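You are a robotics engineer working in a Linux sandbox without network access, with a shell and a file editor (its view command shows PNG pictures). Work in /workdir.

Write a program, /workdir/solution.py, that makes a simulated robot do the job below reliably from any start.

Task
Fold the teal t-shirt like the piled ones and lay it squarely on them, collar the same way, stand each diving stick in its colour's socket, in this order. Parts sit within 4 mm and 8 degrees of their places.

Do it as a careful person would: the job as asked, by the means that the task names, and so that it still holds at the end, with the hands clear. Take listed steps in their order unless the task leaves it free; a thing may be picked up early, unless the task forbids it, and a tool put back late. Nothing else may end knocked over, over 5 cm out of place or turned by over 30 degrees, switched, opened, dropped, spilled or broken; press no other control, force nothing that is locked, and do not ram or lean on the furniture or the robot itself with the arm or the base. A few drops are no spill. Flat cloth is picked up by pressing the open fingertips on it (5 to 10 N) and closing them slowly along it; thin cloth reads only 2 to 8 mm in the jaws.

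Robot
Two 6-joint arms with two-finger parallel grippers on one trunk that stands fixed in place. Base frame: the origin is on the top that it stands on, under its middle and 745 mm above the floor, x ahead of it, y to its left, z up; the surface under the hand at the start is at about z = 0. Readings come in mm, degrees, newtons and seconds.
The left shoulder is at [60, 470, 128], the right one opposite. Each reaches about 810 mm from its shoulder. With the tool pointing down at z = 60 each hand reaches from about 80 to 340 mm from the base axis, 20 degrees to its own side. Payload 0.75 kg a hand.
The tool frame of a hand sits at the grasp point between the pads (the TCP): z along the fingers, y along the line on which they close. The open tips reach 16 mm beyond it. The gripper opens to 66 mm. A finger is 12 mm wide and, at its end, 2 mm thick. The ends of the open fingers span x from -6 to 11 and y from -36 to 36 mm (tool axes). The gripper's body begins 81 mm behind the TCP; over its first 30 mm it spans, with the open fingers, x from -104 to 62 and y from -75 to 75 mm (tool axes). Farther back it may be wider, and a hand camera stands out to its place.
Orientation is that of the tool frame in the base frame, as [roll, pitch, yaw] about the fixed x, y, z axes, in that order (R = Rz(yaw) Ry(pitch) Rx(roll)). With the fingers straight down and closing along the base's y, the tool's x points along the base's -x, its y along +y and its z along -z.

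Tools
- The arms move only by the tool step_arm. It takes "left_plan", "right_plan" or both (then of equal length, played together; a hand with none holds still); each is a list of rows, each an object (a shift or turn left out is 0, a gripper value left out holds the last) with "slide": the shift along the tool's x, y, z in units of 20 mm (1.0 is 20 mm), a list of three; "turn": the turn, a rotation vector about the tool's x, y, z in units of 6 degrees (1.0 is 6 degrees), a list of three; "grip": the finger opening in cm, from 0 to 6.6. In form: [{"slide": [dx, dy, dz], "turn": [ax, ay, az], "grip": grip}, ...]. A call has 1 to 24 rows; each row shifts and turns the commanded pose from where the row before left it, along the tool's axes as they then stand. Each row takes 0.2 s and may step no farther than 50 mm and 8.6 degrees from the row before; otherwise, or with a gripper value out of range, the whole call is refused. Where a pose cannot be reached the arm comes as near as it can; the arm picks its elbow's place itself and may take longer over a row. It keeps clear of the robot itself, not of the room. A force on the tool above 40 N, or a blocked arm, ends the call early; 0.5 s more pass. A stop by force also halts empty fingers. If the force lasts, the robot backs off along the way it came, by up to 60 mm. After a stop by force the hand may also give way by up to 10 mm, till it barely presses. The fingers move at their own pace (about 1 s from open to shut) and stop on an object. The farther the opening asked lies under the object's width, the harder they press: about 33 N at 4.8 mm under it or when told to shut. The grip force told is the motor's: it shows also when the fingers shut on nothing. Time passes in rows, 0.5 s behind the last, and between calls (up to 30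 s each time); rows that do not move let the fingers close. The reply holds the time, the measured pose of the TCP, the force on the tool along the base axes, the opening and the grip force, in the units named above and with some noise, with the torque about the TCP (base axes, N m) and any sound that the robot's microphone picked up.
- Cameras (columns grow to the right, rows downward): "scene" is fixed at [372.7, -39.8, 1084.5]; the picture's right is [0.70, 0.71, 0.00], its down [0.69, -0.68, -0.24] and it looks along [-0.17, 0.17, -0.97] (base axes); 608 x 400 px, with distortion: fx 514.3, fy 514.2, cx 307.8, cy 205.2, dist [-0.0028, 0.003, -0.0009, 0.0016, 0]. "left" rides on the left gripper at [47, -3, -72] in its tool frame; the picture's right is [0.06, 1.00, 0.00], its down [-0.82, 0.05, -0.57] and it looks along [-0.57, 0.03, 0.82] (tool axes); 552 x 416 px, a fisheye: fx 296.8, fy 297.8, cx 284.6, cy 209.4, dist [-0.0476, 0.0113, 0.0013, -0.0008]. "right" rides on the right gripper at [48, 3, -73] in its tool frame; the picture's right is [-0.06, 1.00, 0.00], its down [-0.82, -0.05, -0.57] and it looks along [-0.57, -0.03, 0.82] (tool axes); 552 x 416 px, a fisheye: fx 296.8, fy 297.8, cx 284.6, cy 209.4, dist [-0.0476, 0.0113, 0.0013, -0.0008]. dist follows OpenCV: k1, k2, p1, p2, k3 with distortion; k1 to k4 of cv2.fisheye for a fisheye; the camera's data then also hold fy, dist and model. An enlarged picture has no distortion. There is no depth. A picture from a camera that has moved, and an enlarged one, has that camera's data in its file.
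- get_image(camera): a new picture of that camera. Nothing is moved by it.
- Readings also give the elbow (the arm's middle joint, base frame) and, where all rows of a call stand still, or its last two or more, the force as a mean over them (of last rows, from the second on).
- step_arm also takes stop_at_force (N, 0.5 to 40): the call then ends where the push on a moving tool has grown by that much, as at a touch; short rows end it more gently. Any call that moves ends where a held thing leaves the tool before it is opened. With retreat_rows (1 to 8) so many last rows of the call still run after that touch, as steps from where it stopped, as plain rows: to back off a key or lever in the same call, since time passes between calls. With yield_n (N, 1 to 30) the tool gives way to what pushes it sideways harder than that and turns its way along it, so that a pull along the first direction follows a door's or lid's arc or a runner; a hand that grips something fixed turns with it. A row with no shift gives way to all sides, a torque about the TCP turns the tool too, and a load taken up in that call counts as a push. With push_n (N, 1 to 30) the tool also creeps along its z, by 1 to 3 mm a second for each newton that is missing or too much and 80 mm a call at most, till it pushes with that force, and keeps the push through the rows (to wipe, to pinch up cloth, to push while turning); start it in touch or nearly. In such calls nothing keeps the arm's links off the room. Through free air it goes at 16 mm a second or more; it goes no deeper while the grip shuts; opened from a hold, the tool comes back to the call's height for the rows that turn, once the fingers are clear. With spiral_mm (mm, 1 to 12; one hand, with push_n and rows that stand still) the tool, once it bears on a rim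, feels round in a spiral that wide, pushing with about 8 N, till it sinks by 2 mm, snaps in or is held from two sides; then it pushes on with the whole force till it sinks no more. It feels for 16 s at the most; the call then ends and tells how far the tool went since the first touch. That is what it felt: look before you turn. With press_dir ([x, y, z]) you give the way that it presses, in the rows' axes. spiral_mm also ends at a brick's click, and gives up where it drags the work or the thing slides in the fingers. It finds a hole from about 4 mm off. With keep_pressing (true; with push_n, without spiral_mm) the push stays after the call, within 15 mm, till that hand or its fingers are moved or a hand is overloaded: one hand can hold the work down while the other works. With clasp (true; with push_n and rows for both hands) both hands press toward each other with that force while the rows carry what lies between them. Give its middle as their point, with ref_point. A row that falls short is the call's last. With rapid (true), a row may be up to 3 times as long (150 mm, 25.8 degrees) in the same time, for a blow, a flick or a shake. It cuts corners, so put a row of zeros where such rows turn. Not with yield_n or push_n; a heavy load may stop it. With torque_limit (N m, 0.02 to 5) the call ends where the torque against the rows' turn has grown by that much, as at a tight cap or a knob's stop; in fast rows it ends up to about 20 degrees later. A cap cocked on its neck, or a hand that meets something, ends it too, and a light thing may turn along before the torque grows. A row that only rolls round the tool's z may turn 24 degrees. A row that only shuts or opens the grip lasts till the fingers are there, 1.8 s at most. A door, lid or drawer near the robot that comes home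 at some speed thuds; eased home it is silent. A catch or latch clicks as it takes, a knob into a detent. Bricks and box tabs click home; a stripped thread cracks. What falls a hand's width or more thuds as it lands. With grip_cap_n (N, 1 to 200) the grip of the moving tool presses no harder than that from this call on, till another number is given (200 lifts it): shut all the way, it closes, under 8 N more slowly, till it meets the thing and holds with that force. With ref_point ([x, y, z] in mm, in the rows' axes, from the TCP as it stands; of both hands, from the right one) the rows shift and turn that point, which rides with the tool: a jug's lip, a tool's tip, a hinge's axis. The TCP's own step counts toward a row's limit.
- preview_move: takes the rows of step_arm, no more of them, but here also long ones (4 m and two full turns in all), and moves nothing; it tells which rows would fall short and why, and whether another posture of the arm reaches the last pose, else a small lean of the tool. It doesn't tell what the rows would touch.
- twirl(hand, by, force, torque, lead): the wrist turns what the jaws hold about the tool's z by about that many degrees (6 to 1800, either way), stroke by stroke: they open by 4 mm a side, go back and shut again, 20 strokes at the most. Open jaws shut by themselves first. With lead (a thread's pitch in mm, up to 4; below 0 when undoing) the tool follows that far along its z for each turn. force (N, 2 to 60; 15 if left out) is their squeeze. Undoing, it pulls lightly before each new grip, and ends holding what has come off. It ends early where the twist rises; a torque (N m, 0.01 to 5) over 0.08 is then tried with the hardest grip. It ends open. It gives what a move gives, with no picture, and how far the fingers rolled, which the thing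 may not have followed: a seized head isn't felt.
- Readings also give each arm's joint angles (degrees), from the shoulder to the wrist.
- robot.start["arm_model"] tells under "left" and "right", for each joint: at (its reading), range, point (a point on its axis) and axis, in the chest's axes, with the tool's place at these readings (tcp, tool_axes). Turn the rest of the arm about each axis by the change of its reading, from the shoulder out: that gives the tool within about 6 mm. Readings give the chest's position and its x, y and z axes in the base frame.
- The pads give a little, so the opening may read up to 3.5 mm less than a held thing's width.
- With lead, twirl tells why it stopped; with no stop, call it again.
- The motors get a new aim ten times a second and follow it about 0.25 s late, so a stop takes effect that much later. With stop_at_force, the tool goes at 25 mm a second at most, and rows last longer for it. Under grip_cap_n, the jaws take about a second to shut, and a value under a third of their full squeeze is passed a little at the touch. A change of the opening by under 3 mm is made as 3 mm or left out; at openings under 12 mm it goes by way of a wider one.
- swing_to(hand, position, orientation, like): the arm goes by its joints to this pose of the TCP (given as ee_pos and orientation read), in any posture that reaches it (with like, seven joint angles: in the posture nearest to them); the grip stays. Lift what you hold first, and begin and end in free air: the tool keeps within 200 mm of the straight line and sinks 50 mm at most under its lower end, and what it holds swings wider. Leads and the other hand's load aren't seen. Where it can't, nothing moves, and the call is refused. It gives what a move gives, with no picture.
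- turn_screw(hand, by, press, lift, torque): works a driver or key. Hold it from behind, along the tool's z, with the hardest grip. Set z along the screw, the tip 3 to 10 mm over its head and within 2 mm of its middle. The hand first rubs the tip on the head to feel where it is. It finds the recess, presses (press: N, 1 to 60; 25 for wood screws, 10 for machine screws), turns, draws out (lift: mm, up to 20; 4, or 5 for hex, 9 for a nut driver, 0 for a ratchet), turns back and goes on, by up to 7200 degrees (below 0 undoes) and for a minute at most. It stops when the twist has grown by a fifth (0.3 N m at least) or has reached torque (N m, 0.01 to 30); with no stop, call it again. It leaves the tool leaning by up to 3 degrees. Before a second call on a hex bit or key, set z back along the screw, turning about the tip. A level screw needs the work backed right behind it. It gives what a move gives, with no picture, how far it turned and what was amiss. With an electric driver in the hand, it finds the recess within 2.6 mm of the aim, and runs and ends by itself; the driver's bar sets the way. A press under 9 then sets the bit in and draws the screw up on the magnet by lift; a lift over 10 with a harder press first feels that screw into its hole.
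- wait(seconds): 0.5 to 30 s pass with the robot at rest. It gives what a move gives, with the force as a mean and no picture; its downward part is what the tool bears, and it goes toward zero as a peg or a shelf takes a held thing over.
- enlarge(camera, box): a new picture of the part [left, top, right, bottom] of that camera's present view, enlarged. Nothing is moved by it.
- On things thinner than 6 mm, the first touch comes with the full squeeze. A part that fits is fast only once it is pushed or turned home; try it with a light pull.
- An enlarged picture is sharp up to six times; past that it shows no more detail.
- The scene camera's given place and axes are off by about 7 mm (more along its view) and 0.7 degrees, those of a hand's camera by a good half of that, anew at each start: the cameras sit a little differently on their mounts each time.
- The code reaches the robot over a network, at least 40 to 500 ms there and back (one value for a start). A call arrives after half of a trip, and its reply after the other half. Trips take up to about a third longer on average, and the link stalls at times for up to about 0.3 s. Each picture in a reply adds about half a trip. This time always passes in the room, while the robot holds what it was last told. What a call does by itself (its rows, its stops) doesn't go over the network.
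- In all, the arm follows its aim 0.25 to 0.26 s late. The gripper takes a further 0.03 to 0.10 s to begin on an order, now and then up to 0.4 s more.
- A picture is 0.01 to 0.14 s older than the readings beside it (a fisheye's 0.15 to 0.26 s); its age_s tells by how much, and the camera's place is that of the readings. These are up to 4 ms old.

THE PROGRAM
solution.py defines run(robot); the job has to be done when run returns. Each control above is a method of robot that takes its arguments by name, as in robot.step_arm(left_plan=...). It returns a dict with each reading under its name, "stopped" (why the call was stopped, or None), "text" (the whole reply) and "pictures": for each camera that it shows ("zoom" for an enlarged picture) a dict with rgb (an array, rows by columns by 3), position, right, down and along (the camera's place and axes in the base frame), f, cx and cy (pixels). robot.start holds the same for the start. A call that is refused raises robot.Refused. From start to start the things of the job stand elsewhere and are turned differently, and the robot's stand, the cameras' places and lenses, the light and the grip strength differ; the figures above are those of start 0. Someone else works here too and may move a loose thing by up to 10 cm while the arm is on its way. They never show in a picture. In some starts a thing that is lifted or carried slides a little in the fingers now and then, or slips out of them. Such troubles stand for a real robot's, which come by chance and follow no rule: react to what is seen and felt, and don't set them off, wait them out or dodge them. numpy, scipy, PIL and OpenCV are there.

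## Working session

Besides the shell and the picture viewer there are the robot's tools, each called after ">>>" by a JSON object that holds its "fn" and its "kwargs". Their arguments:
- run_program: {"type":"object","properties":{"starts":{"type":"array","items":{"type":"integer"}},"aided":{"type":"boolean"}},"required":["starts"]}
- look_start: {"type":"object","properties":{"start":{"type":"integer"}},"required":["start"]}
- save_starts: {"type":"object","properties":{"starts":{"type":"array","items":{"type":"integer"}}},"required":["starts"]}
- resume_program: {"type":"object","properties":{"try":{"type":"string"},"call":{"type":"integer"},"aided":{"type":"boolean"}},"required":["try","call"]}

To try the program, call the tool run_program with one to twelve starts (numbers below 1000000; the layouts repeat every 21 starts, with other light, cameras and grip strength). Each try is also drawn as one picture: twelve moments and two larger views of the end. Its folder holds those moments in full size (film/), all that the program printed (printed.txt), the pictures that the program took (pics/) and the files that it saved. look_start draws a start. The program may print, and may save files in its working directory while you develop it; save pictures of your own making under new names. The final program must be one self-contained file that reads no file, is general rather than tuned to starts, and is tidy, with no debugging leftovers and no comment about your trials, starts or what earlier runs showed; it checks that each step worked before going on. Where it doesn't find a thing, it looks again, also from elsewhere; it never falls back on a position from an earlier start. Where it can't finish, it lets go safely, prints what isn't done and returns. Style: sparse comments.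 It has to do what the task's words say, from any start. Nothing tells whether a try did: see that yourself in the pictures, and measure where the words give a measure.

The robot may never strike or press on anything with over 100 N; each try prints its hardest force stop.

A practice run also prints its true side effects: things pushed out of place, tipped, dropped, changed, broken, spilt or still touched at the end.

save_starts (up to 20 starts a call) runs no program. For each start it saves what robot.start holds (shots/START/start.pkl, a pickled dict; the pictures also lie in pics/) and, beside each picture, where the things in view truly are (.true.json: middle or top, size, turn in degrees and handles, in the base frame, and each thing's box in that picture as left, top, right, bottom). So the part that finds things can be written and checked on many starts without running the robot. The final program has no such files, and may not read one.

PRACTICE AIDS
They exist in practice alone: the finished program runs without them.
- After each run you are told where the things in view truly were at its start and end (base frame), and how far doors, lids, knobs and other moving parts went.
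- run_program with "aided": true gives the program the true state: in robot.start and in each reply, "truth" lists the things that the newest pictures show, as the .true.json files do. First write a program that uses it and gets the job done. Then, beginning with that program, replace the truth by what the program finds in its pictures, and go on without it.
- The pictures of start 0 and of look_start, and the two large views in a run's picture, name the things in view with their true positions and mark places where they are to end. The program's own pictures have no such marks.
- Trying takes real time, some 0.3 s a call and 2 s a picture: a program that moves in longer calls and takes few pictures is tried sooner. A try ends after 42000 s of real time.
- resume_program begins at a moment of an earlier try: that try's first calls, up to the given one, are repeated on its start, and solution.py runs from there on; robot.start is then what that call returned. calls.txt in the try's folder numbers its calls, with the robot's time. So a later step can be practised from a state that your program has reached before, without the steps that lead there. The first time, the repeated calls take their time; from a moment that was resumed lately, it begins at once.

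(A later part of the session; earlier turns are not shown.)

>>> {"fn": "run_program", "kwargs": {"starts": [336,338,340,342,345,346,348,349,351,352,353,356], "aided": false}}

```text
start 336: the program ran to its end; ended at 677 s after 382 calls; force stops 0; side effects: none; picture: runs/030_start336/film.png
truly, at the start (base frame, mm): teal t-shirt middle [369.0, -128.0, 26.0], its own corners (two of the hem, then the upper outer ends) [[351.0, -121.0, 1.0], [385.0, -179.0, 1.0], [407.0, -215.0, 5.0], [302.0, -55.0, 1.0]], the middle of its top edge [370.0, -243.0, 1.0], 24% lying open; red diving stick middle [469.0, 410.0, 8.0], turned -30.0 degrees; yellow diving stick middle [521.0, 219.0, 8.0], turned 127.0 degrees; green diving stick middle [369.0, 235.0, 8.0], turned -38.0 degrees; blue diving stick middle [520.0, 443.0, 8.0], turned 0.0 degrees; pink diving stick middle [411.0, 403.0, 8.0], turned 88.0 degrees; purple diving stick middle [445.0, 158.0, 8.0], turned 153.0 degrees; diving stick stand middle [295.0, 435.0, 18.0], turned -180.0 degrees; folded white t-shirt middle [172.0, 189.0, 31.0], turned 79.0 degrees; folded orange t-shirt middle [175.0, 201.0, 10.0], turned 76.0 degrees
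truly, at the end (base frame, mm): teal t-shirt middle [186.0, 180.0, 56.0], its own corners (two of the hem, then the upper outer ends) [[98.0, 136.0, 47.0], [119.0, 215.0, 60.0], [163.0, 190.0, 55.0], [170.0, 212.0, 51.0]], the middle of its top edge [67.0, 199.0, 43.0], 29% lying open; red diving stick middle [345.0, 459.0, 66.0], turned -120.0 degrees; yellow diving stick middle [270.0, 440.0, 14.0], turned -117.0 degrees; green diving stick middle [245.0, 460.0, 66.0], turned -99.0 degrees; blue diving stick middle [345.0, 410.0, 66.0], turned -120.0 degrees; pink diving stick middle [295.0, 411.0, 66.0], turned -130.0 degrees; purple diving stick middle [245.0, 410.0, 66.0], turned -132.0 degrees; diving stick stand middle [295.0, 435.0, 18.0], turned -180.0 degrees
The t-shirt measures 230 x 205 mm, its edges lie +2 to +8 mm from the pile's, and its worst flaw is 73% of the limit.
Not done (diving sticks): not standing in their sockets: the yellow stick

start 338: the program ran to its end; ended at 767 s after 474 calls; force stops 0; side effects: none; picture: runs/030_start338/film.png
truly, at the start (base frame, mm): teal t-shirt middle [340.0, -396.0, 26.0], its own corners (two of the hem, then the upper outer ends) [[322.0, -392.0, 1.0], [364.0, -444.0, 1.0], [392.0, -476.0, 5.0], [264.0, -334.0, 1.0]], the middle of its top edge [359.0, -510.0, 1.0], 24% lying open; red diving stick middle [469.0, 210.0, 8.0], turned -30.0 degrees; yellow diving stick middle [519.0, 25.0, 8.0], turned 142.0 degrees; green diving stick middle [407.0, 59.0, 8.0], turned -17.0 degrees; blue diving stick middle [512.0, 196.0, 8.0], turned 12.0 degrees; pink diving stick middle [411.0, 208.0, 8.0], turned 29.0 degrees; purple diving stick middle [469.0, 35.0, 8.0], turned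 173.0 degrees; folded white t-shirt middle [228.0, -49.0, 31.0], turned 76.0 degrees; diving stick stand middle [295.0, 235.0, 18.0], turned -180.0 degrees; folded orange t-shirt middle [232.0, -40.0, 10.0], turned 74.0 degrees
truly, at the end (base frame, mm): teal t-shirt middle [235.0, -50.0, 57.0], its own corners (two of the hem, then the upper outer ends) [[139.0, -58.0, 52.0], [168.0, 4.0, 50.0], [187.0, -36.0, 65.0], [207.0, -11.0, 64.0]], the middle of its top edge [117.0, -17.0, 44.0], 28% lying open; red diving stick middle [346.0, 260.0, 66.0], turned -148.0 degrees; yellow diving stick middle [295.0, 260.0, 66.0], turned -150.0 degrees; green diving stick middle [245.0, 260.0, 66.0], turned -151.0 degrees; blue diving stick middle [345.0, 209.0, 66.0], turned -151.0 degrees; pink diving stick middle [296.0, 210.0, 66.0], turned -160.0 degrees; purple diving stick middle [245.0, 210.0, 66.0], turned -131.0 degrees
The t-shirt measures 228 x 202 mm, its edges lie -6 to +13 mm from the pile's, and its worst flaw is 101% of the limit.

start 340: the program ran to its end; ended at 1503 s after 788 calls; force stops 0; side effects: none; picture: runs/030_start340/film.png
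truly, at the start (base frame, mm): teal t-shirt middle [342.0, -219.0, 26.0], its own corners (two of the hem, then the upper outer ends) [[323.0, -220.0, 1.0], [377.0, -259.0, 1.0], [411.0, -284.0, 5.0], [253.0, -177.0, 1.0]], the middle of its top edge [387.0, -325.0, 1.0], 24% lying open; red diving stick middle [456.0, 319.0, 8.0], turned -34.0 degrees; yellow diving stick middle [521.0, 144.0, 8.0], turned 132.0 degrees; green diving stick middle [406.0, 153.0, 8.0], turned -3.0 degrees; blue diving stick middle [511.0, 348.0, 8.0], turned -5.0 degrees; pink diving stick middle [403.0, 305.0, 8.0], turned 53.0 degrees; purple diving stick middle [466.0, 106.0, 8.0], turned 159.0 degrees; diving stick stand middle [295.0, 335.0, 18.0], turned -180.0 degrees; folded white t-shirt middle [203.0, 113.0, 31.0], turned 93.0 degrees; folded orange t-shirt middle [202.0, 120.0, 10.0], turned 91.0 degrees
truly, at the end (base frame, mm): teal t-shirt middle [218.0, 117.0, 58.0], its own corners (two of the hem, then the upper outer ends) [[156.0, 74.0, 47.0], [136.0, 167.0, 43.0], [182.0, 122.0, 61.0], [199.0, 133.0, 49.0]], the middle of its top edge [84.0, 131.0, 41.0], 29% lying open; red diving stick middle [346.0, 360.0, 66.0], turned -128.0 degrees; yellow diving stick middle [296.0, 359.0, 66.0], turned -138.0 degrees; green diving stick middle [246.0, 360.0, 66.0], turned -130.0 degrees; blue diving stick middle [346.0, 309.0, 66.0], turned -139.0 degrees; pink diving stick middle [296.0, 310.0, 66.0], turned -149.0 degrees; purple diving stick middle [246.0, 310.0, 66.0], turned -141.0 degrees; diving stick stand middle [295.0, 335.0, 18.0], turned -180.0 degrees
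The t-shirt measures 229 x 196 mm, its edges lie -9 to +11 mm from the pile's, and its worst flaw is 132% of the limit.
The t-shirt measures 235 x 206 mm, its edges lie -6 to +20 mm from the pile's, and its worst flaw is 160% of the limit.
Not done (t-shirt): the t-shirt does not lie neatly on the pile

start 342: the program ran to its end; ended at 1347 s after 779 calls; force stops 0; side effects: none; picture: runs/030_start342/film.png
truly, at the start (base frame, mm): teal t-shirt middle [335.0, -319.0, 26.0], its own corners (two of the hem, then the upper outer ends) [[317.0, -326.0, 1.0], [382.0, -344.0, 1.0], [423.0, -354.0, 5.0], [236.0, -312.0, 1.0]], the middle of its top edge [415.0, -401.0, 1.0], 24% lying open; red diving stick middle [471.0, 201.0, 8.0], turned -35.0 degrees; yellow diving stick middle [513.0, 23.0, 8.0], turned 112.0 degrees; green diving stick middle [427.0, 41.0, 8.0], turned -12.0 degrees; blue diving stick middle [520.0, 256.0, 8.0], turned 16.0 degrees; pink diving stick middle [405.0, 262.0, 8.0], turned 26.0 degrees; purple diving stick middle [470.0, 60.0, 8.0], turned 162.0 degrees; diving stick stand middle [295.0, 235.0, 18.0], turned -180.0 degrees; folded white t-shirt middle [226.0, 37.0, 31.0], turned 75.0 degrees; folded orange t-shirt middle [230.0, 46.0, 10.0], turned 72.0 degrees
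truly, at the end (base frame, mm): teal t-shirt middle [309.0, -197.0, 12.0], its own corners (two of the hem, then the upper outer ends) [[253.0, -441.0, 5.0], [143.0, -180.0, 2.0], [470.0, -62.0, 4.0], [158.0, -186.0, 2.0]], the middle of its top edge [391.0, -83.0, 2.0], 44% lying open; red diving stick middle [344.0, 260.0, 66.0], turned -141.0 degrees; yellow diving stick middle [294.0, 260.0, 66.0], turned -125.0 degrees; green diving stick middle [244.0, 261.0, 66.0], turned -134.0 degrees; blue diving stick middle [344.0, 210.0, 66.0], turned -144.0 degrees; pink diving stick middle [293.0, 210.0, 66.0], turned -154.0 degrees; purple diving stick middle [244.0, 211.0, 66.0], turned -121.0 degrees
The t-shirt measures 225 x 214 mm, its edges lie -3 to +16 mm from the pile's, and its worst flaw is 145% of the limit.
Not done (t-shirt): the t-shirt could not be spread out

start 345: the program ran to its end; ended at 815 s after 501 calls; force stops 0; side effects: none; picture: runs/030_start345/film.png
truly, at the start (base frame, mm): teal t-shirt middle [336.0, -294.0, 26.0], its own corners (two of the hem, then the upper outer ends) [[318.0, -291.0, 1.0], [361.0, -342.0, 1.0], [388.0, -374.0, 5.0], [259.0, -233.0, 1.0]], the middle of its top edge [356.0, -408.0, 1.0], 24% lying open; red diving stick middle [460.0, 200.0, 8.0], turned -34.0 degrees; yellow diving stick middle [527.0, 49.0, 8.0], turned 117.0 degrees; green diving stick middle [425.0, 51.0, 8.0], turned -8.0 degrees; blue diving stick middle [528.0, 219.0, 8.0], turned 10.0 degrees; pink diving stick middle [416.0, 249.0, 8.0], turned 54.0 degrees; purple diving stick middle [483.0, 38.0, 8.0], turned 161.0 degrees; folded white t-shirt middle [217.0, -27.0, 31.0], turned 82.0 degrees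; diving stick stand middle [295.0, 235.0, 18.0], turned -180.0 degrees; folded orange t-shirt middle [220.0, -13.0, 10.0], turned 79.0 degrees
truly, at the end (base frame, mm): teal t-shirt middle [227.0, -18.0, 58.0], its own corners (two of the hem, then the upper outer ends) [[135.0, -58.0, 52.0], [130.0, 58.0, 57.0], [198.0, 58.0, 62.0], [262.0, 31.0, 59.0]], the middle of its top edge [113.0, 2.0, 43.0], 27% lying open; red diving stick middle [346.0, 260.0, 66.0], turned -150.0 degrees; yellow diving stick middle [295.0, 260.0, 66.0], turned -150.0 degrees; green diving stick middle [246.0, 259.0, 66.0], turned -142.0 degrees; blue diving stick middle [346.0, 210.0, 66.0], turned -150.0 degrees; pink diving stick middle [296.0, 209.0, 66.0], turned -149.0 degrees; purple diving stick middle [246.0, 210.0, 66.0], turned -153.0 degrees
The t-shirt measures 234 x 192 mm, its edges lie -5 to +15 mm from the pile's, and its worst flaw is 118% of the limit.
The t-shirt measures 219 x 198 mm, its edges lie -11 to +6 mm from the pile's, and its worst flaw is 94% of the limit.

start 346: the program ran to its end; ended at 1344 s after 746 calls; force stops 0; side effects: swim pile was pushed out of place; picture: runs/030_start346/film.png
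truly, at the start (base frame, mm): teal t-shirt middle [312.0, -397.0, 26.0], its own corners (two of the hem, then the upper outer ends) [[293.0, -394.0, 1.0], [338.0, -443.0, 1.0], [368.0, -473.0, 5.0], [231.0, -339.0, 1.0]], the middle of its top edge [337.0, -509.0, 1.0], 24% lying open; red diving stick middle [468.0, 210.0, 8.0], turned -30.0 degrees; yellow diving stick middle [517.0, 15.0, 8.0], turned 115.0 degrees; green diving stick middle [421.0, 27.0, 8.0], turned -13.0 degrees; blue diving stick middle [516.0, 198.0, 8.0], turned 2.0 degrees; pink diving stick middle [414.0, 202.0, 8.0], turned 52.0 degrees; purple diving stick middle [470.0, 60.0, 8.0], turned 162.0 degrees; folded white t-shirt middle [240.0, -64.0, 31.0], turned 115.0 degrees; folded orange t-shirt middle [237.0, -54.0, 10.0], turned 113.0 degrees; diving stick stand middle [295.0, 235.0, 18.0], turned -180.0 degrees
truly, at the end (base frame, mm): teal t-shirt middle [309.0, -244.0, 9.0], its own corners (two of the hem, then the upper outer ends) [[104.0, -310.0, 33.0], [111.0, -267.0, 36.0], [342.0, -106.0, 1.0], [398.0, -198.0, 23.0]], the middle of its top edge [505.0, -200.0, 2.0], 50% lying open; red diving stick middle [345.0, 259.0, 66.0], turned -158.0 degrees; yellow diving stick middle [296.0, 259.0, 66.0], turned -151.0 degrees; green diving stick middle [245.0, 259.0, 66.0], turned 39.0 degrees; blue diving stick middle [346.0, 209.0, 66.0], turned -151.0 degrees; pink diving stick middle [297.0, 210.0, 66.0], turned -147.0 degrees; purple diving stick middle [246.0, 208.0, 66.0], turned 59.0 degrees
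The t-shirt measures 244 x 179 mm, its edges lie -9 to +13 mm from the pile's, and its worst flaw is 150% of the limit.
Not done (t-shirt): the t-shirt does not lie neatly on the pile

start 348: the program ran to its end; ended at 977 s after 564 calls; force stops 0; side effects: none; picture: runs/030_start348/film.png
truly, at the start (base frame, mm): teal t-shirt middle [291.0, -343.0, 26.0], its own corners (two of the hem, then the upper outer ends) [[272.0, -337.0, 1.0], [311.0, -392.0, 1.0], [335.0, -426.0, 5.0], [219.0, -274.0, 1.0]], the middle of its top edge [300.0, -457.0, 1.0], 24% lying open; red diving stick middle [469.0, 210.0, 8.0], turned -30.0 degrees; yellow diving stick middle [526.0, 53.0, 8.0], turned 124.0 degrees; green diving stick middle [397.0, 31.0, 8.0], turned 4.0 degrees; blue diving stick middle [517.0, 226.0, 8.0], turned 7.0 degrees; pink diving stick middle [416.0, 225.0, 8.0], turned 46.0 degrees; purple diving stick middle [468.0, -7.0, 8.0], turned 161.0 degrees; folded white t-shirt middle [207.0, -74.0, 31.0], turned 109.0 degrees; folded orange t-shirt middle [204.0, -69.0, 10.0], turned 107.0 degrees; diving stick stand middle [295.0, 235.0, 18.0], turned -180.0 degrees
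truly, at the end (base frame, mm): teal t-shirt middle [227.0, -74.0, 57.0], its own corners (two of the hem, then the upper outer ends) [[189.0, -203.0, 43.0], [128.0, -61.0, 48.0], [152.0, -10.0, 61.0], [207.0, -92.0, 46.0]], the middle of its top edge [121.0, -111.0, 39.0], 29% lying open; red diving stick middle [344.0, 260.0, 66.0], turned -151.0 degrees; yellow diving stick middle [295.0, 260.0, 66.0], turned -151.0 degrees; green diving stick middle [246.0, 259.0, 66.0], turned 50.0 degrees; blue diving stick middle [346.0, 210.0, 66.0], turned -149.0 degrees; pink diving stick middle [294.0, 209.0, 66.0], turned -155.0 degrees; purple diving stick middle [245.0, 208.0, 66.0], turned 60.0 degrees
The t-shirt measures 235 x 206 mm, its edges lie -8 to +18 mm from the pile's, and its worst flaw is 108% of the limit.
The t-shirt measures 226 x 205 mm, its edges lie -12 to +9 mm from the pile's, and its worst flaw is 206% of the limit.
Not done (t-shirt): the t-shirt does not lie neatly on the pile

start 349: the program ran to its end; ended at 556 s after 311 calls; force stops 0; side effects: none; picture: runs/030_start349/film.png
truly, at the start (base frame, mm): teal t-shirt middle [355.0, -227.0, 26.0], its own corners (two of the hem, then the upper outer ends) [[337.0, -235.0, 1.0], [402.0, -253.0, 1.0], [442.0, -263.0, 5.0], [256.0, -221.0, 1.0]], the middle of its top edge [435.0, -310.0, 1.0], 24% lying open; red diving stick middle [374.0, 196.0, 8.0], turned -30.0 degrees; yellow diving stick middle [514.0, 112.0, 8.0], turned 129.0 degrees; green diving stick middle [421.0, 124.0, 8.0], turned -19.0 degrees; blue diving stick middle [510.0, 274.0, 8.0], turned 10.0 degrees; pink diving stick middle [436.0, 312.0, 8.0], turned 35.0 degrees; purple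 diving stick middle [470.0, 160.0, 8.0], turned 162.0 degrees; diving stick stand middle [295.0, 335.0, 18.0], turned -180.0 degrees; folded white t-shirt middle [191.0, 134.0, 31.0], turned 81.0 degrees; folded orange t-shirt middle [194.0, 147.0, 10.0], turned 79.0 degrees
truly, at the end (base frame, mm): teal t-shirt middle [207.0, 129.0, 55.0], its own corners (two of the hem, then the upper outer ends) [[96.0, 95.0, 49.0], [134.0, 169.0, 50.0], [196.0, 100.0, 51.0], [198.0, 180.0, 51.0]], the middle of its top edge [88.0, 146.0, 43.0], 27% lying open; red diving stick middle [347.0, 357.0, 66.0], turned -129.0 degrees; yellow diving stick middle [297.0, 358.0, 66.0], turned -139.0 degrees; green diving stick middle [246.0, 359.0, 66.0], turned -129.0 degrees; blue diving stick middle [346.0, 308.0, 66.0], turned -125.0 degrees; pink diving stick middle [296.0, 308.0, 66.0], turned -150.0 degrees; purple diving stick middle [246.0, 309.0, 66.0], turned -134.0 degrees; diving stick stand middle [296.0, 333.0, 18.0], turned 179.0 degrees
The t-shirt measures 228 x 182 mm, its edges lie -5 to +1 mm from the pile's, and its worst flaw is 50% of the limit.

start 351: the program ran to its end; ended at 620 s after 362 calls; force stops 0; side effects: none; picture: runs/030_start351/film.png
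truly, at the start (base frame, mm): teal t-shirt middle [348.0, -292.0, 26.0], its own corners (two of the hem, then the upper outer ends) [[329.0, -293.0, 1.0], [381.0, -334.0, 1.0], [414.0, -360.0, 5.0], [260.0, -248.0, 1.0]], the middle of its top edge [389.0, -400.0, 1.0], 24% lying open; red diving stick middle [457.0, 303.0, 8.0], turned -29.0 degrees; yellow diving stick middle [512.0, 154.0, 8.0], turned 131.0 degrees; green diving stick middle [424.0, 141.0, 8.0], turned -19.0 degrees; blue diving stick middle [514.0, 327.0, 8.0], turned 19.0 degrees; pink diving stick middle [406.0, 320.0, 8.0], turned 33.0 degrees; purple diving stick middle [473.0, 137.0, 8.0], turned 170.0 degrees; folded white t-shirt middle [258.0, 126.0, 31.0], turned 96.0 degrees; diving stick stand middle [295.0, 335.0, 18.0], turned -180.0 degrees; folded orange t-shirt middle [256.0, 131.0, 10.0], turned 94.0 degrees
truly, at the end (base frame, mm): teal t-shirt middle [266.0, 122.0, 61.0], its own corners (two of the hem, then the upper outer ends) [[228.0, 79.0, 53.0], [192.0, 148.0, 53.0], [247.0, 72.0, 70.0], [211.0, 65.0, 46.0]], the middle of its top edge [141.0, 133.0, 41.0], 25% lying open; red diving stick middle [346.0, 359.0, 66.0], turned -129.0 degrees; yellow diving stick middle [296.0, 359.0, 66.0], turned -130.0 degrees; green diving stick middle [246.0, 361.0, 66.0], turned -130.0 degrees; blue diving stick middle [346.0, 310.0, 66.0], turned 160.0 degrees; pink diving stick middle [296.0, 310.0, 66.0], turned -150.0 degrees; purple diving stick middle [246.0, 309.0, 66.0], turned -141.0 degrees; diving stick stand middle [295.0, 335.0, 18.0], turned -180.0 degrees
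The t-shirt measures 233 x 176 mm, its edges lie -9 to +5 mm from the pile's, and its worst flaw is 100% of the limit.

start 352: the program ran to its end; ended at 516 s after 319 calls; force stops 0; side effects: none; picture: runs/030_start352/film.png
truly, at the start (base frame, mm): teal t-shirt middle [336.0, -407.0, 26.0], its own corners (two of the hem, then the upper outer ends) [[317.0, -409.0, 1.0], [374.0, -444.0, 1.0], [411.0, -466.0, 5.0], [243.0, -373.0, 1.0]], the middle of its top edge [391.0, -508.0, 1.0], 24% lying open; red diving stick middle [459.0, 224.0, 8.0], turned -34.0 degrees; yellow diving stick middle [521.0, 7.0, 8.0], turned 111.0 degrees; green diving stick middle [431.0, 51.0, 8.0], turned -11.0 degrees; blue diving stick middle [516.0, 214.0, 8.0], turned 26.0 degrees; pink diving stick middle [408.0, 262.0, 8.0], turned 40.0 degrees; purple diving stick middle [469.0, 77.0, 8.0], turned 166.0 degrees; diving stick stand middle [295.0, 235.0, 18.0], turned -180.0 degrees; folded white t-shirt middle [227.0, 11.0, 31.0], turned 73.0 degrees; folded orange t-shirt middle [232.0, 18.0, 10.0], turned 71.0 degrees
truly, at the end (base frame, mm): teal t-shirt middle [244.0, 5.0, 59.0], its own corners (two of the hem, then the upper outer ends) [[110.0, -8.0, 50.0], [186.0, 55.0, 49.0], [180.0, 9.0, 58.0], [260.0, 48.0, 63.0]], the middle of its top edge [131.0, 38.0, 44.0], 26% lying open; red diving stick middle [347.0, 260.0, 66.0], turned -150.0 degrees; yellow diving stick middle [295.0, 261.0, 66.0], turned -150.0 degrees; green diving stick middle [245.0, 260.0, 66.0], turned -140.0 degrees; blue diving stick middle [346.0, 211.0, 66.0], turned -151.0 degrees; pink diving stick middle [295.0, 211.0, 66.0], turned -161.0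 degrees; purple diving stick middle [246.0, 211.0, 66.0], turned -161.0 degrees
The t-shirt measures 230 x 175 mm, its edges lie -8 to +3 mm from the pile's, and its worst flaw is 76% of the limit.

start 353: the program ran to its end; ended at 730 s after 401 calls; force stops 0; side effects: none; picture: runs/030_start353/film.png
truly, at the start (base frame, mm): teal t-shirt middle [298.0, -63.0, 26.0], its own corners (two of the hem, then the upper outer ends) [[280.0, -67.0, 1.0], [339.0, -98.0, 1.0], [377.0, -117.0, 5.0], [203.0, -36.0, 1.0]], the middle of its top edge [360.0, -161.0, 1.0], 24% lying open; red diving stick middle [419.0, 460.0, 8.0], turned -30.0 degrees; yellow diving stick middle [469.0, 306.0, 8.0], turned 138.0 degrees; green diving stick middle [318.0, 198.0, 8.0], turned -23.0 degrees; blue diving stick middle [467.0, 455.0, 8.0], turned 3.0 degrees; pink diving stick middle [377.0, 456.0, 8.0], turned 90.0 degrees; purple diving stick middle [313.0, 336.0, 8.0], turned 144.0 degrees; diving stick stand middle [245.0, 485.0, 18.0], turned -180.0 degrees; folded white t-shirt middle [93.0, 193.0, 31.0], turned 97.0 degrees; folded orange t-shirt middle [91.0, 197.0, 10.0], turned 94.0 degrees
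truly, at the end (base frame, mm): teal t-shirt middle [102.0, 194.0, 58.0], its own corners (two of the hem, then the upper outer ends) [[29.0, 127.0, 47.0], [24.0, 233.0, 51.0], [73.0, 165.0, 58.0], [77.0, 236.0, 55.0]], the middle of its top edge [-20.0, 177.0, 43.0], 29% lying open; red diving stick middle [294.0, 509.0, 66.0], turned 74.0 degrees; yellow diving stick middle [245.0, 509.0, 66.0], turned -99.0 degrees; green diving stick middle [196.0, 510.0, 66.0], turned -92.0 degrees; blue diving stick middle [295.0, 461.0, 66.0], turned 111.0 degrees; pink diving stick middle [245.0, 459.0, 66.0], turned -118.0 degrees; purple diving stick middle [195.0, 460.0, 66.0], turned -99.0 degrees; diving stick stand middle [245.0, 485.0, 18.0], turned 180.0 degrees
The t-shirt measures 228 x 188 mm, its edges lie -5 to +4 mm from the pile's, and its worst flaw is 51% of the limit.

start 356: the program ran to its end; ended at 965 s after 486 calls; force stops 0; side effects: none; picture: runs/030_start356/film.png
truly, at the start (base frame, mm): teal t-shirt middle [271.0, -137.0, 26.0], its own corners (two of the hem, then the upper outer ends) [[252.0, -133.0, 1.0], [294.0, -185.0, 1.0], [320.0, -218.0, 5.0], [195.0, -73.0, 1.0]], the middle of its top edge [287.0, -251.0, 1.0], 24% lying open; red diving stick middle [411.0, 460.0, 8.0], turned -29.0 degrees; yellow diving stick middle [467.0, 304.0, 8.0], turned 138.0 degrees; green diving stick middle [357.0, 251.0, 8.0], turned -5.0 degrees; blue diving stick middle [479.0, 491.0, 8.0], turned 9.0 degrees; pink diving stick middle [365.0, 435.0, 8.0], turned 37.0 degrees; purple diving stick middle [421.0, 290.0, 8.0], turned 169.0 degrees; diving stick stand middle [245.0, 485.0, 18.0], turned -180.0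 degrees; folded white t-shirt middle [188.0, 233.0, 31.0], turned 97.0 degrees; folded orange t-shirt middle [186.0, 238.0, 10.0], turned 94.0 degrees
truly, at the end (base frame, mm): teal t-shirt middle [204.0, 237.0, 58.0], its own corners (two of the hem, then the upper outer ends) [[139.0, 118.0, 39.0], [129.0, 285.0, 47.0], [140.0, 216.0, 64.0], [164.0, 241.0, 66.0]], the middle of its top edge [81.0, 225.0, 43.0], 29% lying open; red diving stick middle [296.0, 511.0, 66.0], turned -102.0 degrees; yellow diving stick middle [246.0, 510.0, 66.0], turned -91.0 degrees; green diving stick middle [196.0, 510.0, 66.0], turned -90.0 degrees; blue diving stick middle [296.0, 461.0, 66.0], turned -110.0 degrees; pink diving stick middle [246.0, 460.0, 66.0], turned -111.0 degrees; purple diving stick middle [196.0, 461.0, 66.0], turned -111.0 degrees; diving stick stand middle [245.0, 485.0, 18.0], turned -180.0 degrees; folded white t-shirt middle [188.0, 233.0, 31.0], turned 97.0 degrees; folded orange t-shirt middle [186.0, 238.0, 10.0], turned 94.0 degrees
The t-shirt measures 241 x 204 mm, its edges lie +4 to +14 mm from the pile's, and its worst flaw is 114% of the limit.
The t-shirt measures 236 x 206 mm, its edges lie +2 to +9 mm from the pile's, and its worst flaw is 192% of the limit.
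Not done (t-shirt): the t-shirt does not lie neatly on the pile
```

```bash
cd /workdir; ls runs/030_start336 runs/030_start336/film | head -40; ls runs/030_start336/pics | wc -l; grep -n "TIME_ALLOWED, " solution.py; cp solution.py dev/sol_030.py
```

```text
runs/030_start336:
calls.txt
film
film.png
pics
printed.txt
solution.py

runs/030_start336/film:
00_0s.png
01_24s.png
02_50s.png
03_99s.png
04_127s.png
05_161s.png
06_204s.png
07_257s.png
08_330s.png
09_456s.png
10_568s.png
11_677s.png
214
18:TIME_ALLOWED, TIME_TO_FOLD = 4900.0, 2500.0
```

View /workdir/runs/030_start336/film.png

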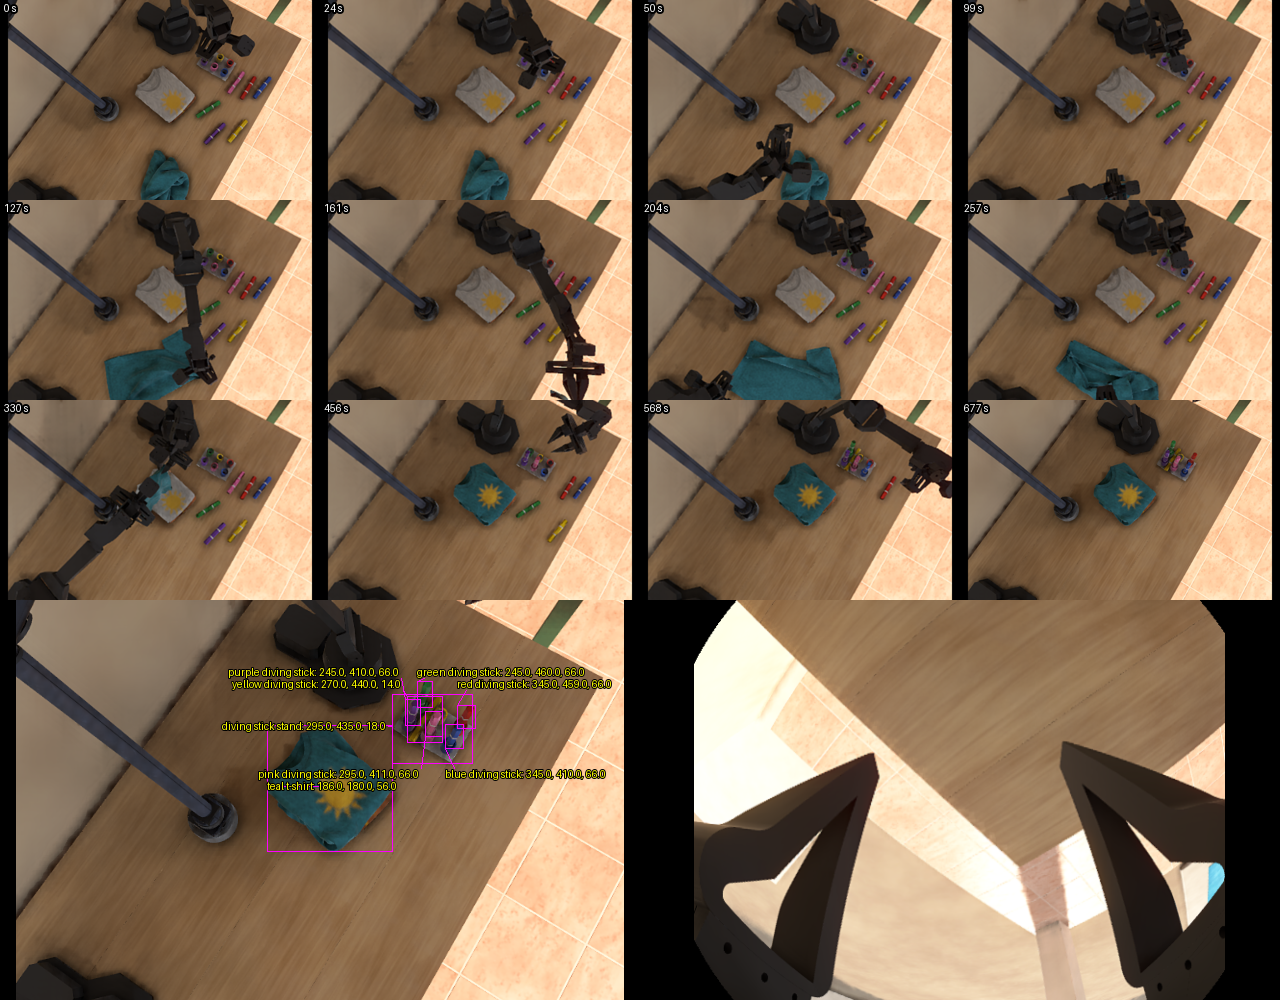

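```bash
cd /workdir; ls -la --time-style=full-iso runs/030_start*/film.png | awk '{print $7, $9}'; grep -v '#D$' dev/src/f_sticks.py | sed -n '1,325p'
```

```text
00:00:00.000000000 runs/030_start336/film.png
00:00:00.000000000 runs/030_start338/film.png
00:00:00.000000000 runs/030_start340/film.png
00:00:00.000000000 runs/030_start342/film.png
00:00:00.000000000 runs/030_start345/film.png
00:00:00.000000000 runs/030_start346/film.png
00:00:00.000000000 runs/030_start348/film.png
00:00:00.000000000 runs/030_start349/film.png
00:00:00.000000000 runs/030_start351/film.png
00:00:00.000000000 runs/030_start352/film.png
00:00:00.000000000 runs/030_start353/film.png
00:00:00.000000000 runs/030_start356/film.png


# ---------------------------------------------------------------- standing the sticks

GRIP_FROM_MIDDLE, STICK_OPENING, BORE = 42.0, 36.0, 10.6


def column(p, top, radius):
    return [vec(*(p[:2] + radius * bearing(a)), z) for z in np.arange(top, 0, -18) for a in range(0, 360, 60)]


def socket_mouth(view, colour, near, radius=45):
    """Middle of the coloured ring round a socket's empty bore; None if no such ring is near."""
    grid = Grid(near - radius, near + radius, 0.5)
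    mask = coloured(view.top(grid, SOCKET_TOP)[0], colour, 0.75).astype(np.float32)
    r = np.hypot(*np.mgrid[-20:20.1:0.5, -20:20.1:0.5])
    rim, bore, beyond = (r > BORE) & (r < BORE + 3), r < BORE, (r > 18) & (r < 20)
    kernel = rim / rim.sum() - bore / bore.sum() - 0.2 * beyond / beyond.sum()
    fit = cv2.filter2D(mask, -1, kernel.astype(np.float32), borderType=cv2.BORDER_CONSTANT)
    best = grid.xy.reshape(-1, 2)[fit.argmax()]
    return grid.xy[(fit > fit.max() - 0.04) & (norm(grid.xy - best, axis=2) < 5)].mean(0) if fit.max() > 0.42 else None


def end_of_stick(view, rim, outward):
    """Line of sight to the edge of a held stick's end, looked for round the place rim; None if it is not clear."""
    eye = view.pose()[0]
    across = unit(np.cross(outward, rim - eye))
    ahead = unit(np.cross(rim - eye, across))
    t, u = np.mgrid[-15:11:0.25, -20:20:0.25]
    rgb = view.sample(rim + t[..., None] * ahead + u[..., None] * across)[0]
    inner = (abs(t + 7.5) < 4.5) & (abs(u) < 4)
    inner &= np.ptp(rgb, axis=2) >= np.median(np.ptp(rgb[inner], axis=1))
    hue, saturation, _ = cv2.cvtColor(np.median(rgb[inner], 0)[None, None], cv2.COLOR_RGB2HSV)[0, 0]
    hsv = cv2.cvtColor(rgb, cv2.COLOR_RGB2HSV)
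    like = (abs(wrap(hsv[..., 0] - hue)) < 18 - 11 * saturation) & (hsv[..., 1] > 0.6 * saturation) & (abs(u) < 16)
    like = cv2.morphologyEx(cv2.medianBlur(like.astype(np.uint8), 7), cv2.MORPH_OPEN, np.ones((1, 17)))
    over_band, over_specks = (cv2.morphologyEx(like, cv2.MORPH_CLOSE, np.ones((n, 1))) for n in (25, 9))
    labels = cv2.connectedComponents(np.where(t < -1, over_band, over_specks))[1]
    body = labels == 1 + np.bincount(labels[inner], minlength=2)[1:].argmax()
    end = t[body].max(initial=-15)
    if saturation < 0.2 or not -10 < end < 9 or not (body & (t < end - 4)).any():
        return None
    return unit(rim + ahead * end + across * u[body & (abs(t - end + 4) < 2)].mean() - eye)


def stick_in_hand(view, foot, axis):
    """Foot and direction of the held stick, fitted to where its ends show in the picture, and whether both do."""
    eye = view.pose()[0]
    across = unit(np.cross(axis, eye - foot))
    basis, lever = vec(axis, np.cross(across, axis), across), STICK_LENGTH / 2 + GRIP_FROM_MIDDLE

    def placed(x):
        lean = unit(axis + x[3:] * (0.06, 0.035) @ basis[1:])
        return foot + axis * lever + x[:3] * (6, 2.5, 2) @ basis - lean * lever, lean

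    def rims(x):
        end, lean = placed(x)
        return end + basis[1] * STICK_AXIS, end + lean * STICK_LENGTH - basis[1] * STICK_AXIS

    rays = [end_of_stick(view, rim, axis * sign) for rim, sign in zip(rims(np.zeros(5)), (-1, 1))]
    fit = least_squares(lambda x: np.hstack([x] + [np.cross(rim - eye, ray) / 0.5 for rim, ray in zip(rims(x), rays)
                                                   if ray is not None]), np.zeros(5))
    return *placed(fit.x), all(ray is not None for ray in rays)


class StickJob:
    """What is known of the sticks and their sockets, and the steps to stand them."""

    def __init__(self, rig, marks, pile):
        self.rig, self.arm, self.pile = rig, rig.arms["left"], pile
        self.holes = {c: p[:2] for (kind, c), p in marks.items() if kind == "socket"}
        self.lying = {c: (p[:2], vec(0, 1)) for (kind, c), p in marks.items() if kind == "stick"}
        self.standing = set()

    def obstacles(self, but, soon=()):
        points, standing = column(self.arm.shoulder, 130, 75) + column(vec(0, 0), 500, 25), self.standing.union(soon) - {but}
        for colour, p in self.holes.items():
            points += column(p, SOCKET_TOP, 15) + (column(p, STICK_LENGTH + 6, 9) if colour in standing else [])
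        for colour, (p, along) in self.lying.items():
            points += [at(p + along * s + left_of(along) * w, z) for s in range(-60, 61, 12)
                       for w, z in ((-9, 8), (0, 16), (9, 8)) if colour != but]
        if self.pile is not None:
            points += [at(self.pile.place(s, w), PILE_TOP + 45) for s in np.linspace(0, PILE_LENGTH, 9)
                       for w in np.linspace(-PILE_WIDTH / 2, PILE_WIDTH / 2, 7)]
        return vec(points)

    def note_sticks(self, view):
        lying = {c: stick for c, stick in lying_sticks(view).items() if c not in self.standing}
        self.lying.update(lying)
        return lying

    def note_sockets(self, seen):
        """The stand is rigid, so the sockets out of sight move with those that were seen."""
        both = [c for c in seen if c in self.holes]
        if both:
            old, new = (vec([places[c] for c in both]) @ (1, 1j) for places in (self.holes, seen))
            twist = np.angle(np.vdot(old - old.mean(), new - new.mean())) if len(both) > 1 else 0.0
            for colour, p in self.holes.items():
                moved = (complex(*p) - old.mean()) * np.exp(1j * twist) + new.mean()
                self.holes[colour] = vec(moved.real, moved.imag)
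        self.holes.update(seen)

    def mouths(self, view, radius):
        seen = {c: socket_mouth(view, c, self.holes.get(c, self.stand()), radius) for c in STICKS if c not in self.standing}
        return {c: p for c, p in seen.items() if p is not None}

    def stand(self):
        return np.mean(list(self.holes.values()), 0) if self.holes else vec(270, 350)

    def find_socket(self, colour):
        for roll, shift in ((0, (0, 0)), (60, (0, 0)), (0, (60, 0)), (0, (0, -110)), (0, (0, 110)), (0, (-60, 0))):
            view = look_at(self.rig, "left", at(self.holes.get(colour, self.stand()) + shift, SOCKET_TOP), 290,
                           roll=roll, lowest=200)
            seen = self.mouths(view, 150) if view is not None else {}
            self.note_sockets(seen)
            if colour in seen:
                return True
        return False

    def find_stick(self, colour):
        """Look at a lying stick from above, searching the table if it is not where it was."""
        spots = [self.lying[colour][0]] * 2 if colour in self.lying else []
        spots += [self.stand() + (90, 0), (420, 330), (420, 130), (280, 520), (400, -30), (200, 250), (200, 130),
                  (130, 330), (400, -200)]
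        for i, spot in enumerate(spots):
            for _ in range(2):
                view = look_at(self.rig, "left", at(spot, STICK_AXIS), 270 if i < 2 else 340, roll=50 * (i == 1), lowest=180)
                if view is None or colour not in self.note_sticks(view):
                    break
                if norm(self.lying[colour][0] - spot) < 70:
                    return True
                spot = self.lying[colour][0]
        return False

    def upright(self, colour, held, foot, points):
        """Clearance and tool frame of the best way to stand the held stick in its socket."""
        best = (-np.inf, None)
        for azimuth in range(-180, 180, 10):
            frame = spin("z", azimuth) @ held
            low, high = ((at(self.holes[colour], z) - frame @ foot, frame) for z in (4, 150))
            if self.arm.easy(low, -5) and self.arm.inverse(high) is not None:
                score = (min(clearance(low, points, STICK_OPENING), self.arm.room(*low), 20)
                         - np.abs(self.arm.inverse(low)[[3, 5]]).sum() / 60 - 8 * (not self.arm.easy(high, 10)))
                best = max(best, (score, frame), key=lambda option: option[0])
        return best

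    def plan(self, colour):
        """Grasp near one end with the fingers leaning along the stick, so that they lean when it stands too."""
        middle, along = self.lying[colour]
        points, options = self.obstacles(colour), []
        for top, dip in itertools.product((along, -along), (45, 55, 65, 75)):
            pose = by_tips(at(middle + top * (GRIP_FROM_MIDDLE - 5), 5), aim(heading(-top), dip))
            if self.arm.easy(pose, 10) and self.arm.easy((pose[0] + UP * 60, pose[1]), 10):
                foot = pose[1].T @ (at(middle - top * STICK_LENGTH / 2, STICK_AXIS) - pose[0])
                score, _ = self.upright(colour, aim(0, dip + 90), foot, points)
                options.append((min(score, clearance(pose, points, STICK_OPENING)) - (dip - 45) / 2.5, top, pose))
        best = max(options, key=lambda option: option[0], default=[-np.inf])
        return best[1:] if np.isfinite(best[0]) else None

    def holding(self):
        return 10 < self.rig.width("left") < 24

    def still_there(self, colour, top):
        """Whether the end of the stick that is about to be grasped shows where it was seen."""
        view, end = self.rig.look("left"), self.lying[colour][0] + top * STICK_LENGTH / 2
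        shares = []
        for ahead, heights in ((0, (5, 8, 11)), (22, (0, 2, 4))):
            rgb, seen = view.sample(vec([[at(end + top * ahead + left_of(top) * w, z) for w in range(-4, 5, 2)] for z in heights]))
            shares.append((coloured(rgb, colour, 0.75) & seen).mean())
        return shares[0] > 0.4 > shares[1]

    def pick(self, colour, wary):
        """Returns the held stick's foot and direction in the tool's axes; None if it was not taken."""
        rig, plan = self.rig, self.plan(colour)
        if plan is None:
            return None
        top, (p, frame) = plan
        rig.move(left=[(at(p, 190), frame, STICK_OPENING), (p + UP * 14, frame)])
        rig.settle(2.5, 2, left=(p + UP * 14, frame))
        if wary and not self.still_there(colour, top):
            rig.move(left=(at(p, 170), frame))
            return None
        for _ in range(3):
            rig.step({"left": [row()] * 7}, push_n=6, press_dir=(frame.T @ -UP).tolist())
            if rig.tips("left")[2] < 12:
                break
        rig.grip(["left"], 0, 1)
        p, frame = rig.pose("left")
        level = unit(np.cross(frame[:, 1], UP))
        axis = frame.T @ level * np.sign(level[:2] @ top)
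        foot = frame.T @ (at(self.lying[colour][0] - top * STICK_LENGTH / 2, rig.tips("left")[2] + 1) - p) * [1, 0, 1]
        if not self.holding():
            rig.grip(["left"], STICK_OPENING, 1)
        rig.move(left=(at(p, 170), frame))
        return (foot, axis) if self.holding() else None

    def hover(self, colour, foot, axis, fresh):
        """Hold the stick upright beside its socket and see where both are; a doubtful sight is taken anew.

        Returns the tool's frame and the stick's foot and axis; no frame if the stick has slid or the socket is lost.
        """
        rig, expected = self.rig, [(foot, axis, 7, 3)]
        for tries_left, aside in zip((4, 3, 2, 1, 0), (22, 36 + 8j, 24 - 14j, 40 - 22j, 22)):
            side = unit(vec(0, 1, 0) - axis * axis[1])
            frame = self.upright(colour, vec(np.cross(side, axis), side, axis), foot, self.obstacles(colour))[1]
            if frame is None:
                break
            here, off = rig.pose("left"), complex(*unit(frame[:2] @ (foot - CAMERA))) * aside
            goal = at(self.holes[colour] + (off.real, off.imag), 142) - frame @ foot, frame
            rig.move(left=[(at(here[0], max(here[0][2], 250)), here[1]), (goal[0] + UP * 15, frame), goal])
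            rig.settle(4, 2, left=goal)
            if not self.holding():
                break
            view, (p, now) = rig.look("left"), rig.pose("left")
            end, lean, whole = stick_in_hand(view, p + now @ foot, now @ axis)
            mouth = socket_mouth(view, colour, self.holes[colour])
            mouth = socket_mouth(view, colour, self.holes[colour], 140) if mouth is None else mouth
            if mouth is not None:
                shift, end, lean = norm(mouth - self.holes[colour]), now.T @ (end - p), now.T @ lean
                self.note_sockets({colour: mouth})
                if shift < 10 and (whole or fresh and not tries_left) and any(
                        norm(end - f) < off and np.degrees(norm(lean - a)) < tilt for f, a, off, tilt in expected):
                    return turned(np.degrees(np.cross(frame @ lean, UP))) @ frame, end, lean
                expected += [(end, lean, 2, 1)] * whole
        return None, foot, axis

    def insert(self, colour, foot, axis, nudges):
        """Each try aims off by a nudge along the camera's line of sight, where the foot's place is least sure."""
        rig = self.rig
        for nudge in nudges:
            frame, foot, axis = self.hover(colour, foot, axis, nudge == nudges[0])
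            if frame is None:
                break
            away, dip = unit((frame @ (foot - CAMERA))[:2]), np.degrees(np.arcsin(-frame[2, 2]))
            goal = at(self.holes[colour] + away * (nudge + 0.09 * (43 - dip)), SOCKET_TOP + 8) - frame @ foot, frame
            rig.move(left=(goal[0] + UP * 6, frame))
            rig.settle(1.0, 3, left=goal)
            height = self.press(frame, foot)
            if height > SOCKET_TOP - 10 and self.holding():
                rig.step({"left": [row((0, 0, 0))] * 4}, push_n=6, spiral_mm=6, press_dir=(frame.T @ -UP).tolist())
                height = self.press(frame, foot)
            if not self.holding():
                return False
            p, now = rig.pose("left")
            if height < 17 and norm((p + now @ foot)[:2] - self.holes[colour]) < 10.5:
                rig.grip(["left"], STICK_OPENING, 1)
                rig.move(left=[(p - now[:, 2] * 40 + UP * 10, now), (at(p - now[:, 2] * 50, 220), now)])
                return True
            rig.move(left=(p + UP * 60, now))
        self.lay_down(colour)
        return False


    def press(self, frame, foot):
        """Press the held stick gently down till it sinks no more; returns the height of its foot."""
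        height = np.inf
        for _ in range(5):
            self.rig.step({"left": [row()] * 8}, push_n=5, press_dir=(frame.T @ -UP).tolist())
            p, now = self.rig.pose("left")
            before, height = height, (p + now @ foot)[2]
            if height < 9 or height > before - 2:
                break
        return height

    def lay_down(self, colour):
        """Put a stick that is still in the hand back where it lay."""
        rig = self.rig
        plan = self.plan(colour) if self.holding() else None
        if plan is not None:
            p, frame = plan[1]
            here = rig.pose("left")
            rig.move(left=[(at(here[0], 260), here[1]), (at(p, 200), frame), (p + UP * 25, frame)])
            rig.step({"left": [row()] * 12}, push_n=3, press_dir=(frame.T @ -UP).tolist())
            rig.grip(["left"], STICK_OPENING, 1)
            rig.move(left=(at(p, 190), frame))

    def check(self):
        """Forget the sticks whose tops do not show above their sockets."""
        unseen = set(self.standing)
        for roll in (0, 60, -60):
            view = look_at(self.rig, "left", at(self.stand(), 100), 230, roll=roll, lowest=220) if unseen else None
            for colour in list(unseen) if view is not None else []:
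                grid = Grid(self.holes[colour] - 14, self.holes[colour] + 14, 1)
                mask, disc = coloured(view.top(grid, STICK_LENGTH + 6)[0], colour, 0.75), grid.disc(10)
                cover = cv2.filter2D(mask.astype(np.float32), -1, disc / disc.sum())[5:-5, 5:-5].max()
                if cover > 0.9:
                    unseen.remove(colour)
        self.standing -= unseen

    def stand_up(self, colour):
        for tries_left in (2, 1, 0):
            known = colour in self.holes and tries_left == 2
            if not (known or self.find_socket(colour)) or not self.find_stick(colour):
                return
            held = self.pick(colour, wary=tries_left > 0)
            if held is not None and self.insert(colour, *held, (0, -2) if tries_left == 1 else (0, 2.5)):
                self.standing.add(colour)
                self.lying.pop(colour)
                return

    def order(self):
        """The sticks yet to be stood; the sockets that are easiest to get at between other sticks come last."""
        p, frame = by_tips((5 - GRIP_FROM_MIDDLE, 0, 5), aim(0, 45))
        foot = frame.T @ (vec(STICK_LENGTH / 2, 0, STICK_AXIS) - p)
        todo, order = [c for c in STICKS if c not in self.standing], []
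        while todo:
            scores = [self.upright(c, aim(0, 135), foot, self.obstacles(c, todo))[0] if c in self.holes else 0 for c in todo]
            order.insert(0, todo.pop(np.argmax(scores)))
        return order

    def run(self):
        for _ in range(3):
            for colour in self.order():
                if time.time() < self.rig.started + 1.2 * TIME_ALLOWED:
                    self.stand_up(colour)
            self.check()
            if len(self.standing) == len(STICKS):
                return
        raise Trouble("not standing in their sockets: the " + ", ".join(set(STICKS) - self.standing) + " stick")
```

```bash
cd /workdir; tail -n 120 runs/030_start336/calls.txt | cut -c1-200; ls runs/030_start336/pics | tail -50 | tr '\n' ' '
```

```text
263 489.4 s step_arm
264 493.0 s step_arm
265 493.2 s get_image
266 497.4 s step_arm
267 498.3 s step_arm
268 499.2 s step_arm
269 499.4 s get_image
270 501.7 s step_arm
271 503.0 s step_arm
272 504.5 s step_arm
273 510.1 s step_arm
274 511.5 s step_arm
275 512.4 s step_arm
276 512.6 s get_image
277 513.9 s step_arm
278 514.8 s step_arm
279 517.2 s step_arm
280 519.6 s step_arm
281 521.9 s step_arm
282 523.0 s step_arm
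283 524.3 s step_arm
284 528.4 s step_arm
285 528.6 s get_image
286 532.4 s step_arm
287 533.4 s step_arm
288 533.6 s get_image
289 535.8 s step_arm
290 537.1 s step_arm
291 538.7 s step_arm
292 544.3 s step_arm
293 545.2 s step_arm
294 545.4 s get_image
295 546.5 s step_arm
296 546.8 s get_image
297 548.2 s step_arm
298 549.1 s step_arm
299 550.1 s step_arm
300 551.0 s step_arm
301 553.3 s step_arm
302 555.7 s step_arm
303 558.0 s step_arm
304 560.4 s step_arm
305 562.7 s step_arm
306 563.8 s step_arm
307 565.1 s step_arm
308 568.2 s step_arm
309 568.4 s get_image
310 572.8 s step_arm
311 573.7 s step_arm
312 574.6 s step_arm
313 574.8 s get_image
314 577.0 s step_arm
315 578.3 s step_arm
316 579.9 s step_arm
317 585.2 s step_arm
318 586.2 s step_arm
319 586.4 s get_image
320 588.0 s step_arm
321 589.0 s step_arm
322 589.9 s step_arm
323 590.9 s step_arm
324 593.2 s step_arm
325 595.5 s step_arm
326 597.9 s step_arm
327 599.0 s step_arm
328 600.3 s step_arm
329 603.2 s step_arm
330 603.5 s get_image
331 606.1 s step_arm
332 606.3 s get_image
333 610.3 s step_arm
334 610.6 s get_image
335 613.2 s step_arm
336 613.4 s get_image
337 616.4 s step_arm
338 616.6 s get_image
339 618.5 s step_arm
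340 618.8 s get_image
341 621.5 s step_arm
342 621.8 s get_image
343 625.1 s step_arm
344 625.3 s get_image
345 627.5 s step_arm
346 627.6 s get_image
347 630.2 s step_arm
348 630.5 s get_image
349 633.3 s step_arm
350 633.5 s get_image
351 635.6 s step_arm
352 635.9 s get_image
353 638.8 s step_arm
354 639.0 s get_image
355 642.4 s step_arm
356 642.6 s get_image
357 644.0 s step_arm
358 644.2 s get_image
359 646.8 s step_arm
360 647.0 s get_image
361 649.5 s step_arm
362 649.8 s get_image
363 651.5 s step_arm
364 651.8 s get_image
365 653.7 s step_arm
366 653.9 s get_image
367 656.7 s step_arm
368 656.9 s get_image
369 660.2 s step_arm
370 660.4 s get_image
371 662.5 s step_arm
372 662.8 s get_image
373 664.5 s step_arm
374 664.9 s get_image
375 667.1 s step_arm
376 667.3 s get_image
377 670.2 s step_arm
378 670.5 s get_image
379 673.8 s step_arm
380 674.0 s get_image
381 675.1 s step_arm
382 677.2 s step_arm
377_left.json 377_left.png 379_left.json 379_left.png 381_left.json 381_left.png 383_left.json 383_left.png 385_left.json 385_left.png 387_left.json 387_left.png 389_left.json 389_left.png 391_left.json 391_left.png 393_left.json 393_left.png 396_left.json 396_left.png 398_left.json 398_left.png 400_left.json 400_left.png 402_left.json 402_left.png 404_left.json 404_left.png 406_left.json 406_left.png 408_left.json 408_left.png 410_left.json 410_left.png 412_left.json 412_left.png 414_left.json 414_left.png 416_left.json 416_left.png 418_left.json 418_left.png 420_left.json 420_left.png 423_left.json 423_left.png 425_left.json 425_left.png 427_left.json 427_left.png 
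```

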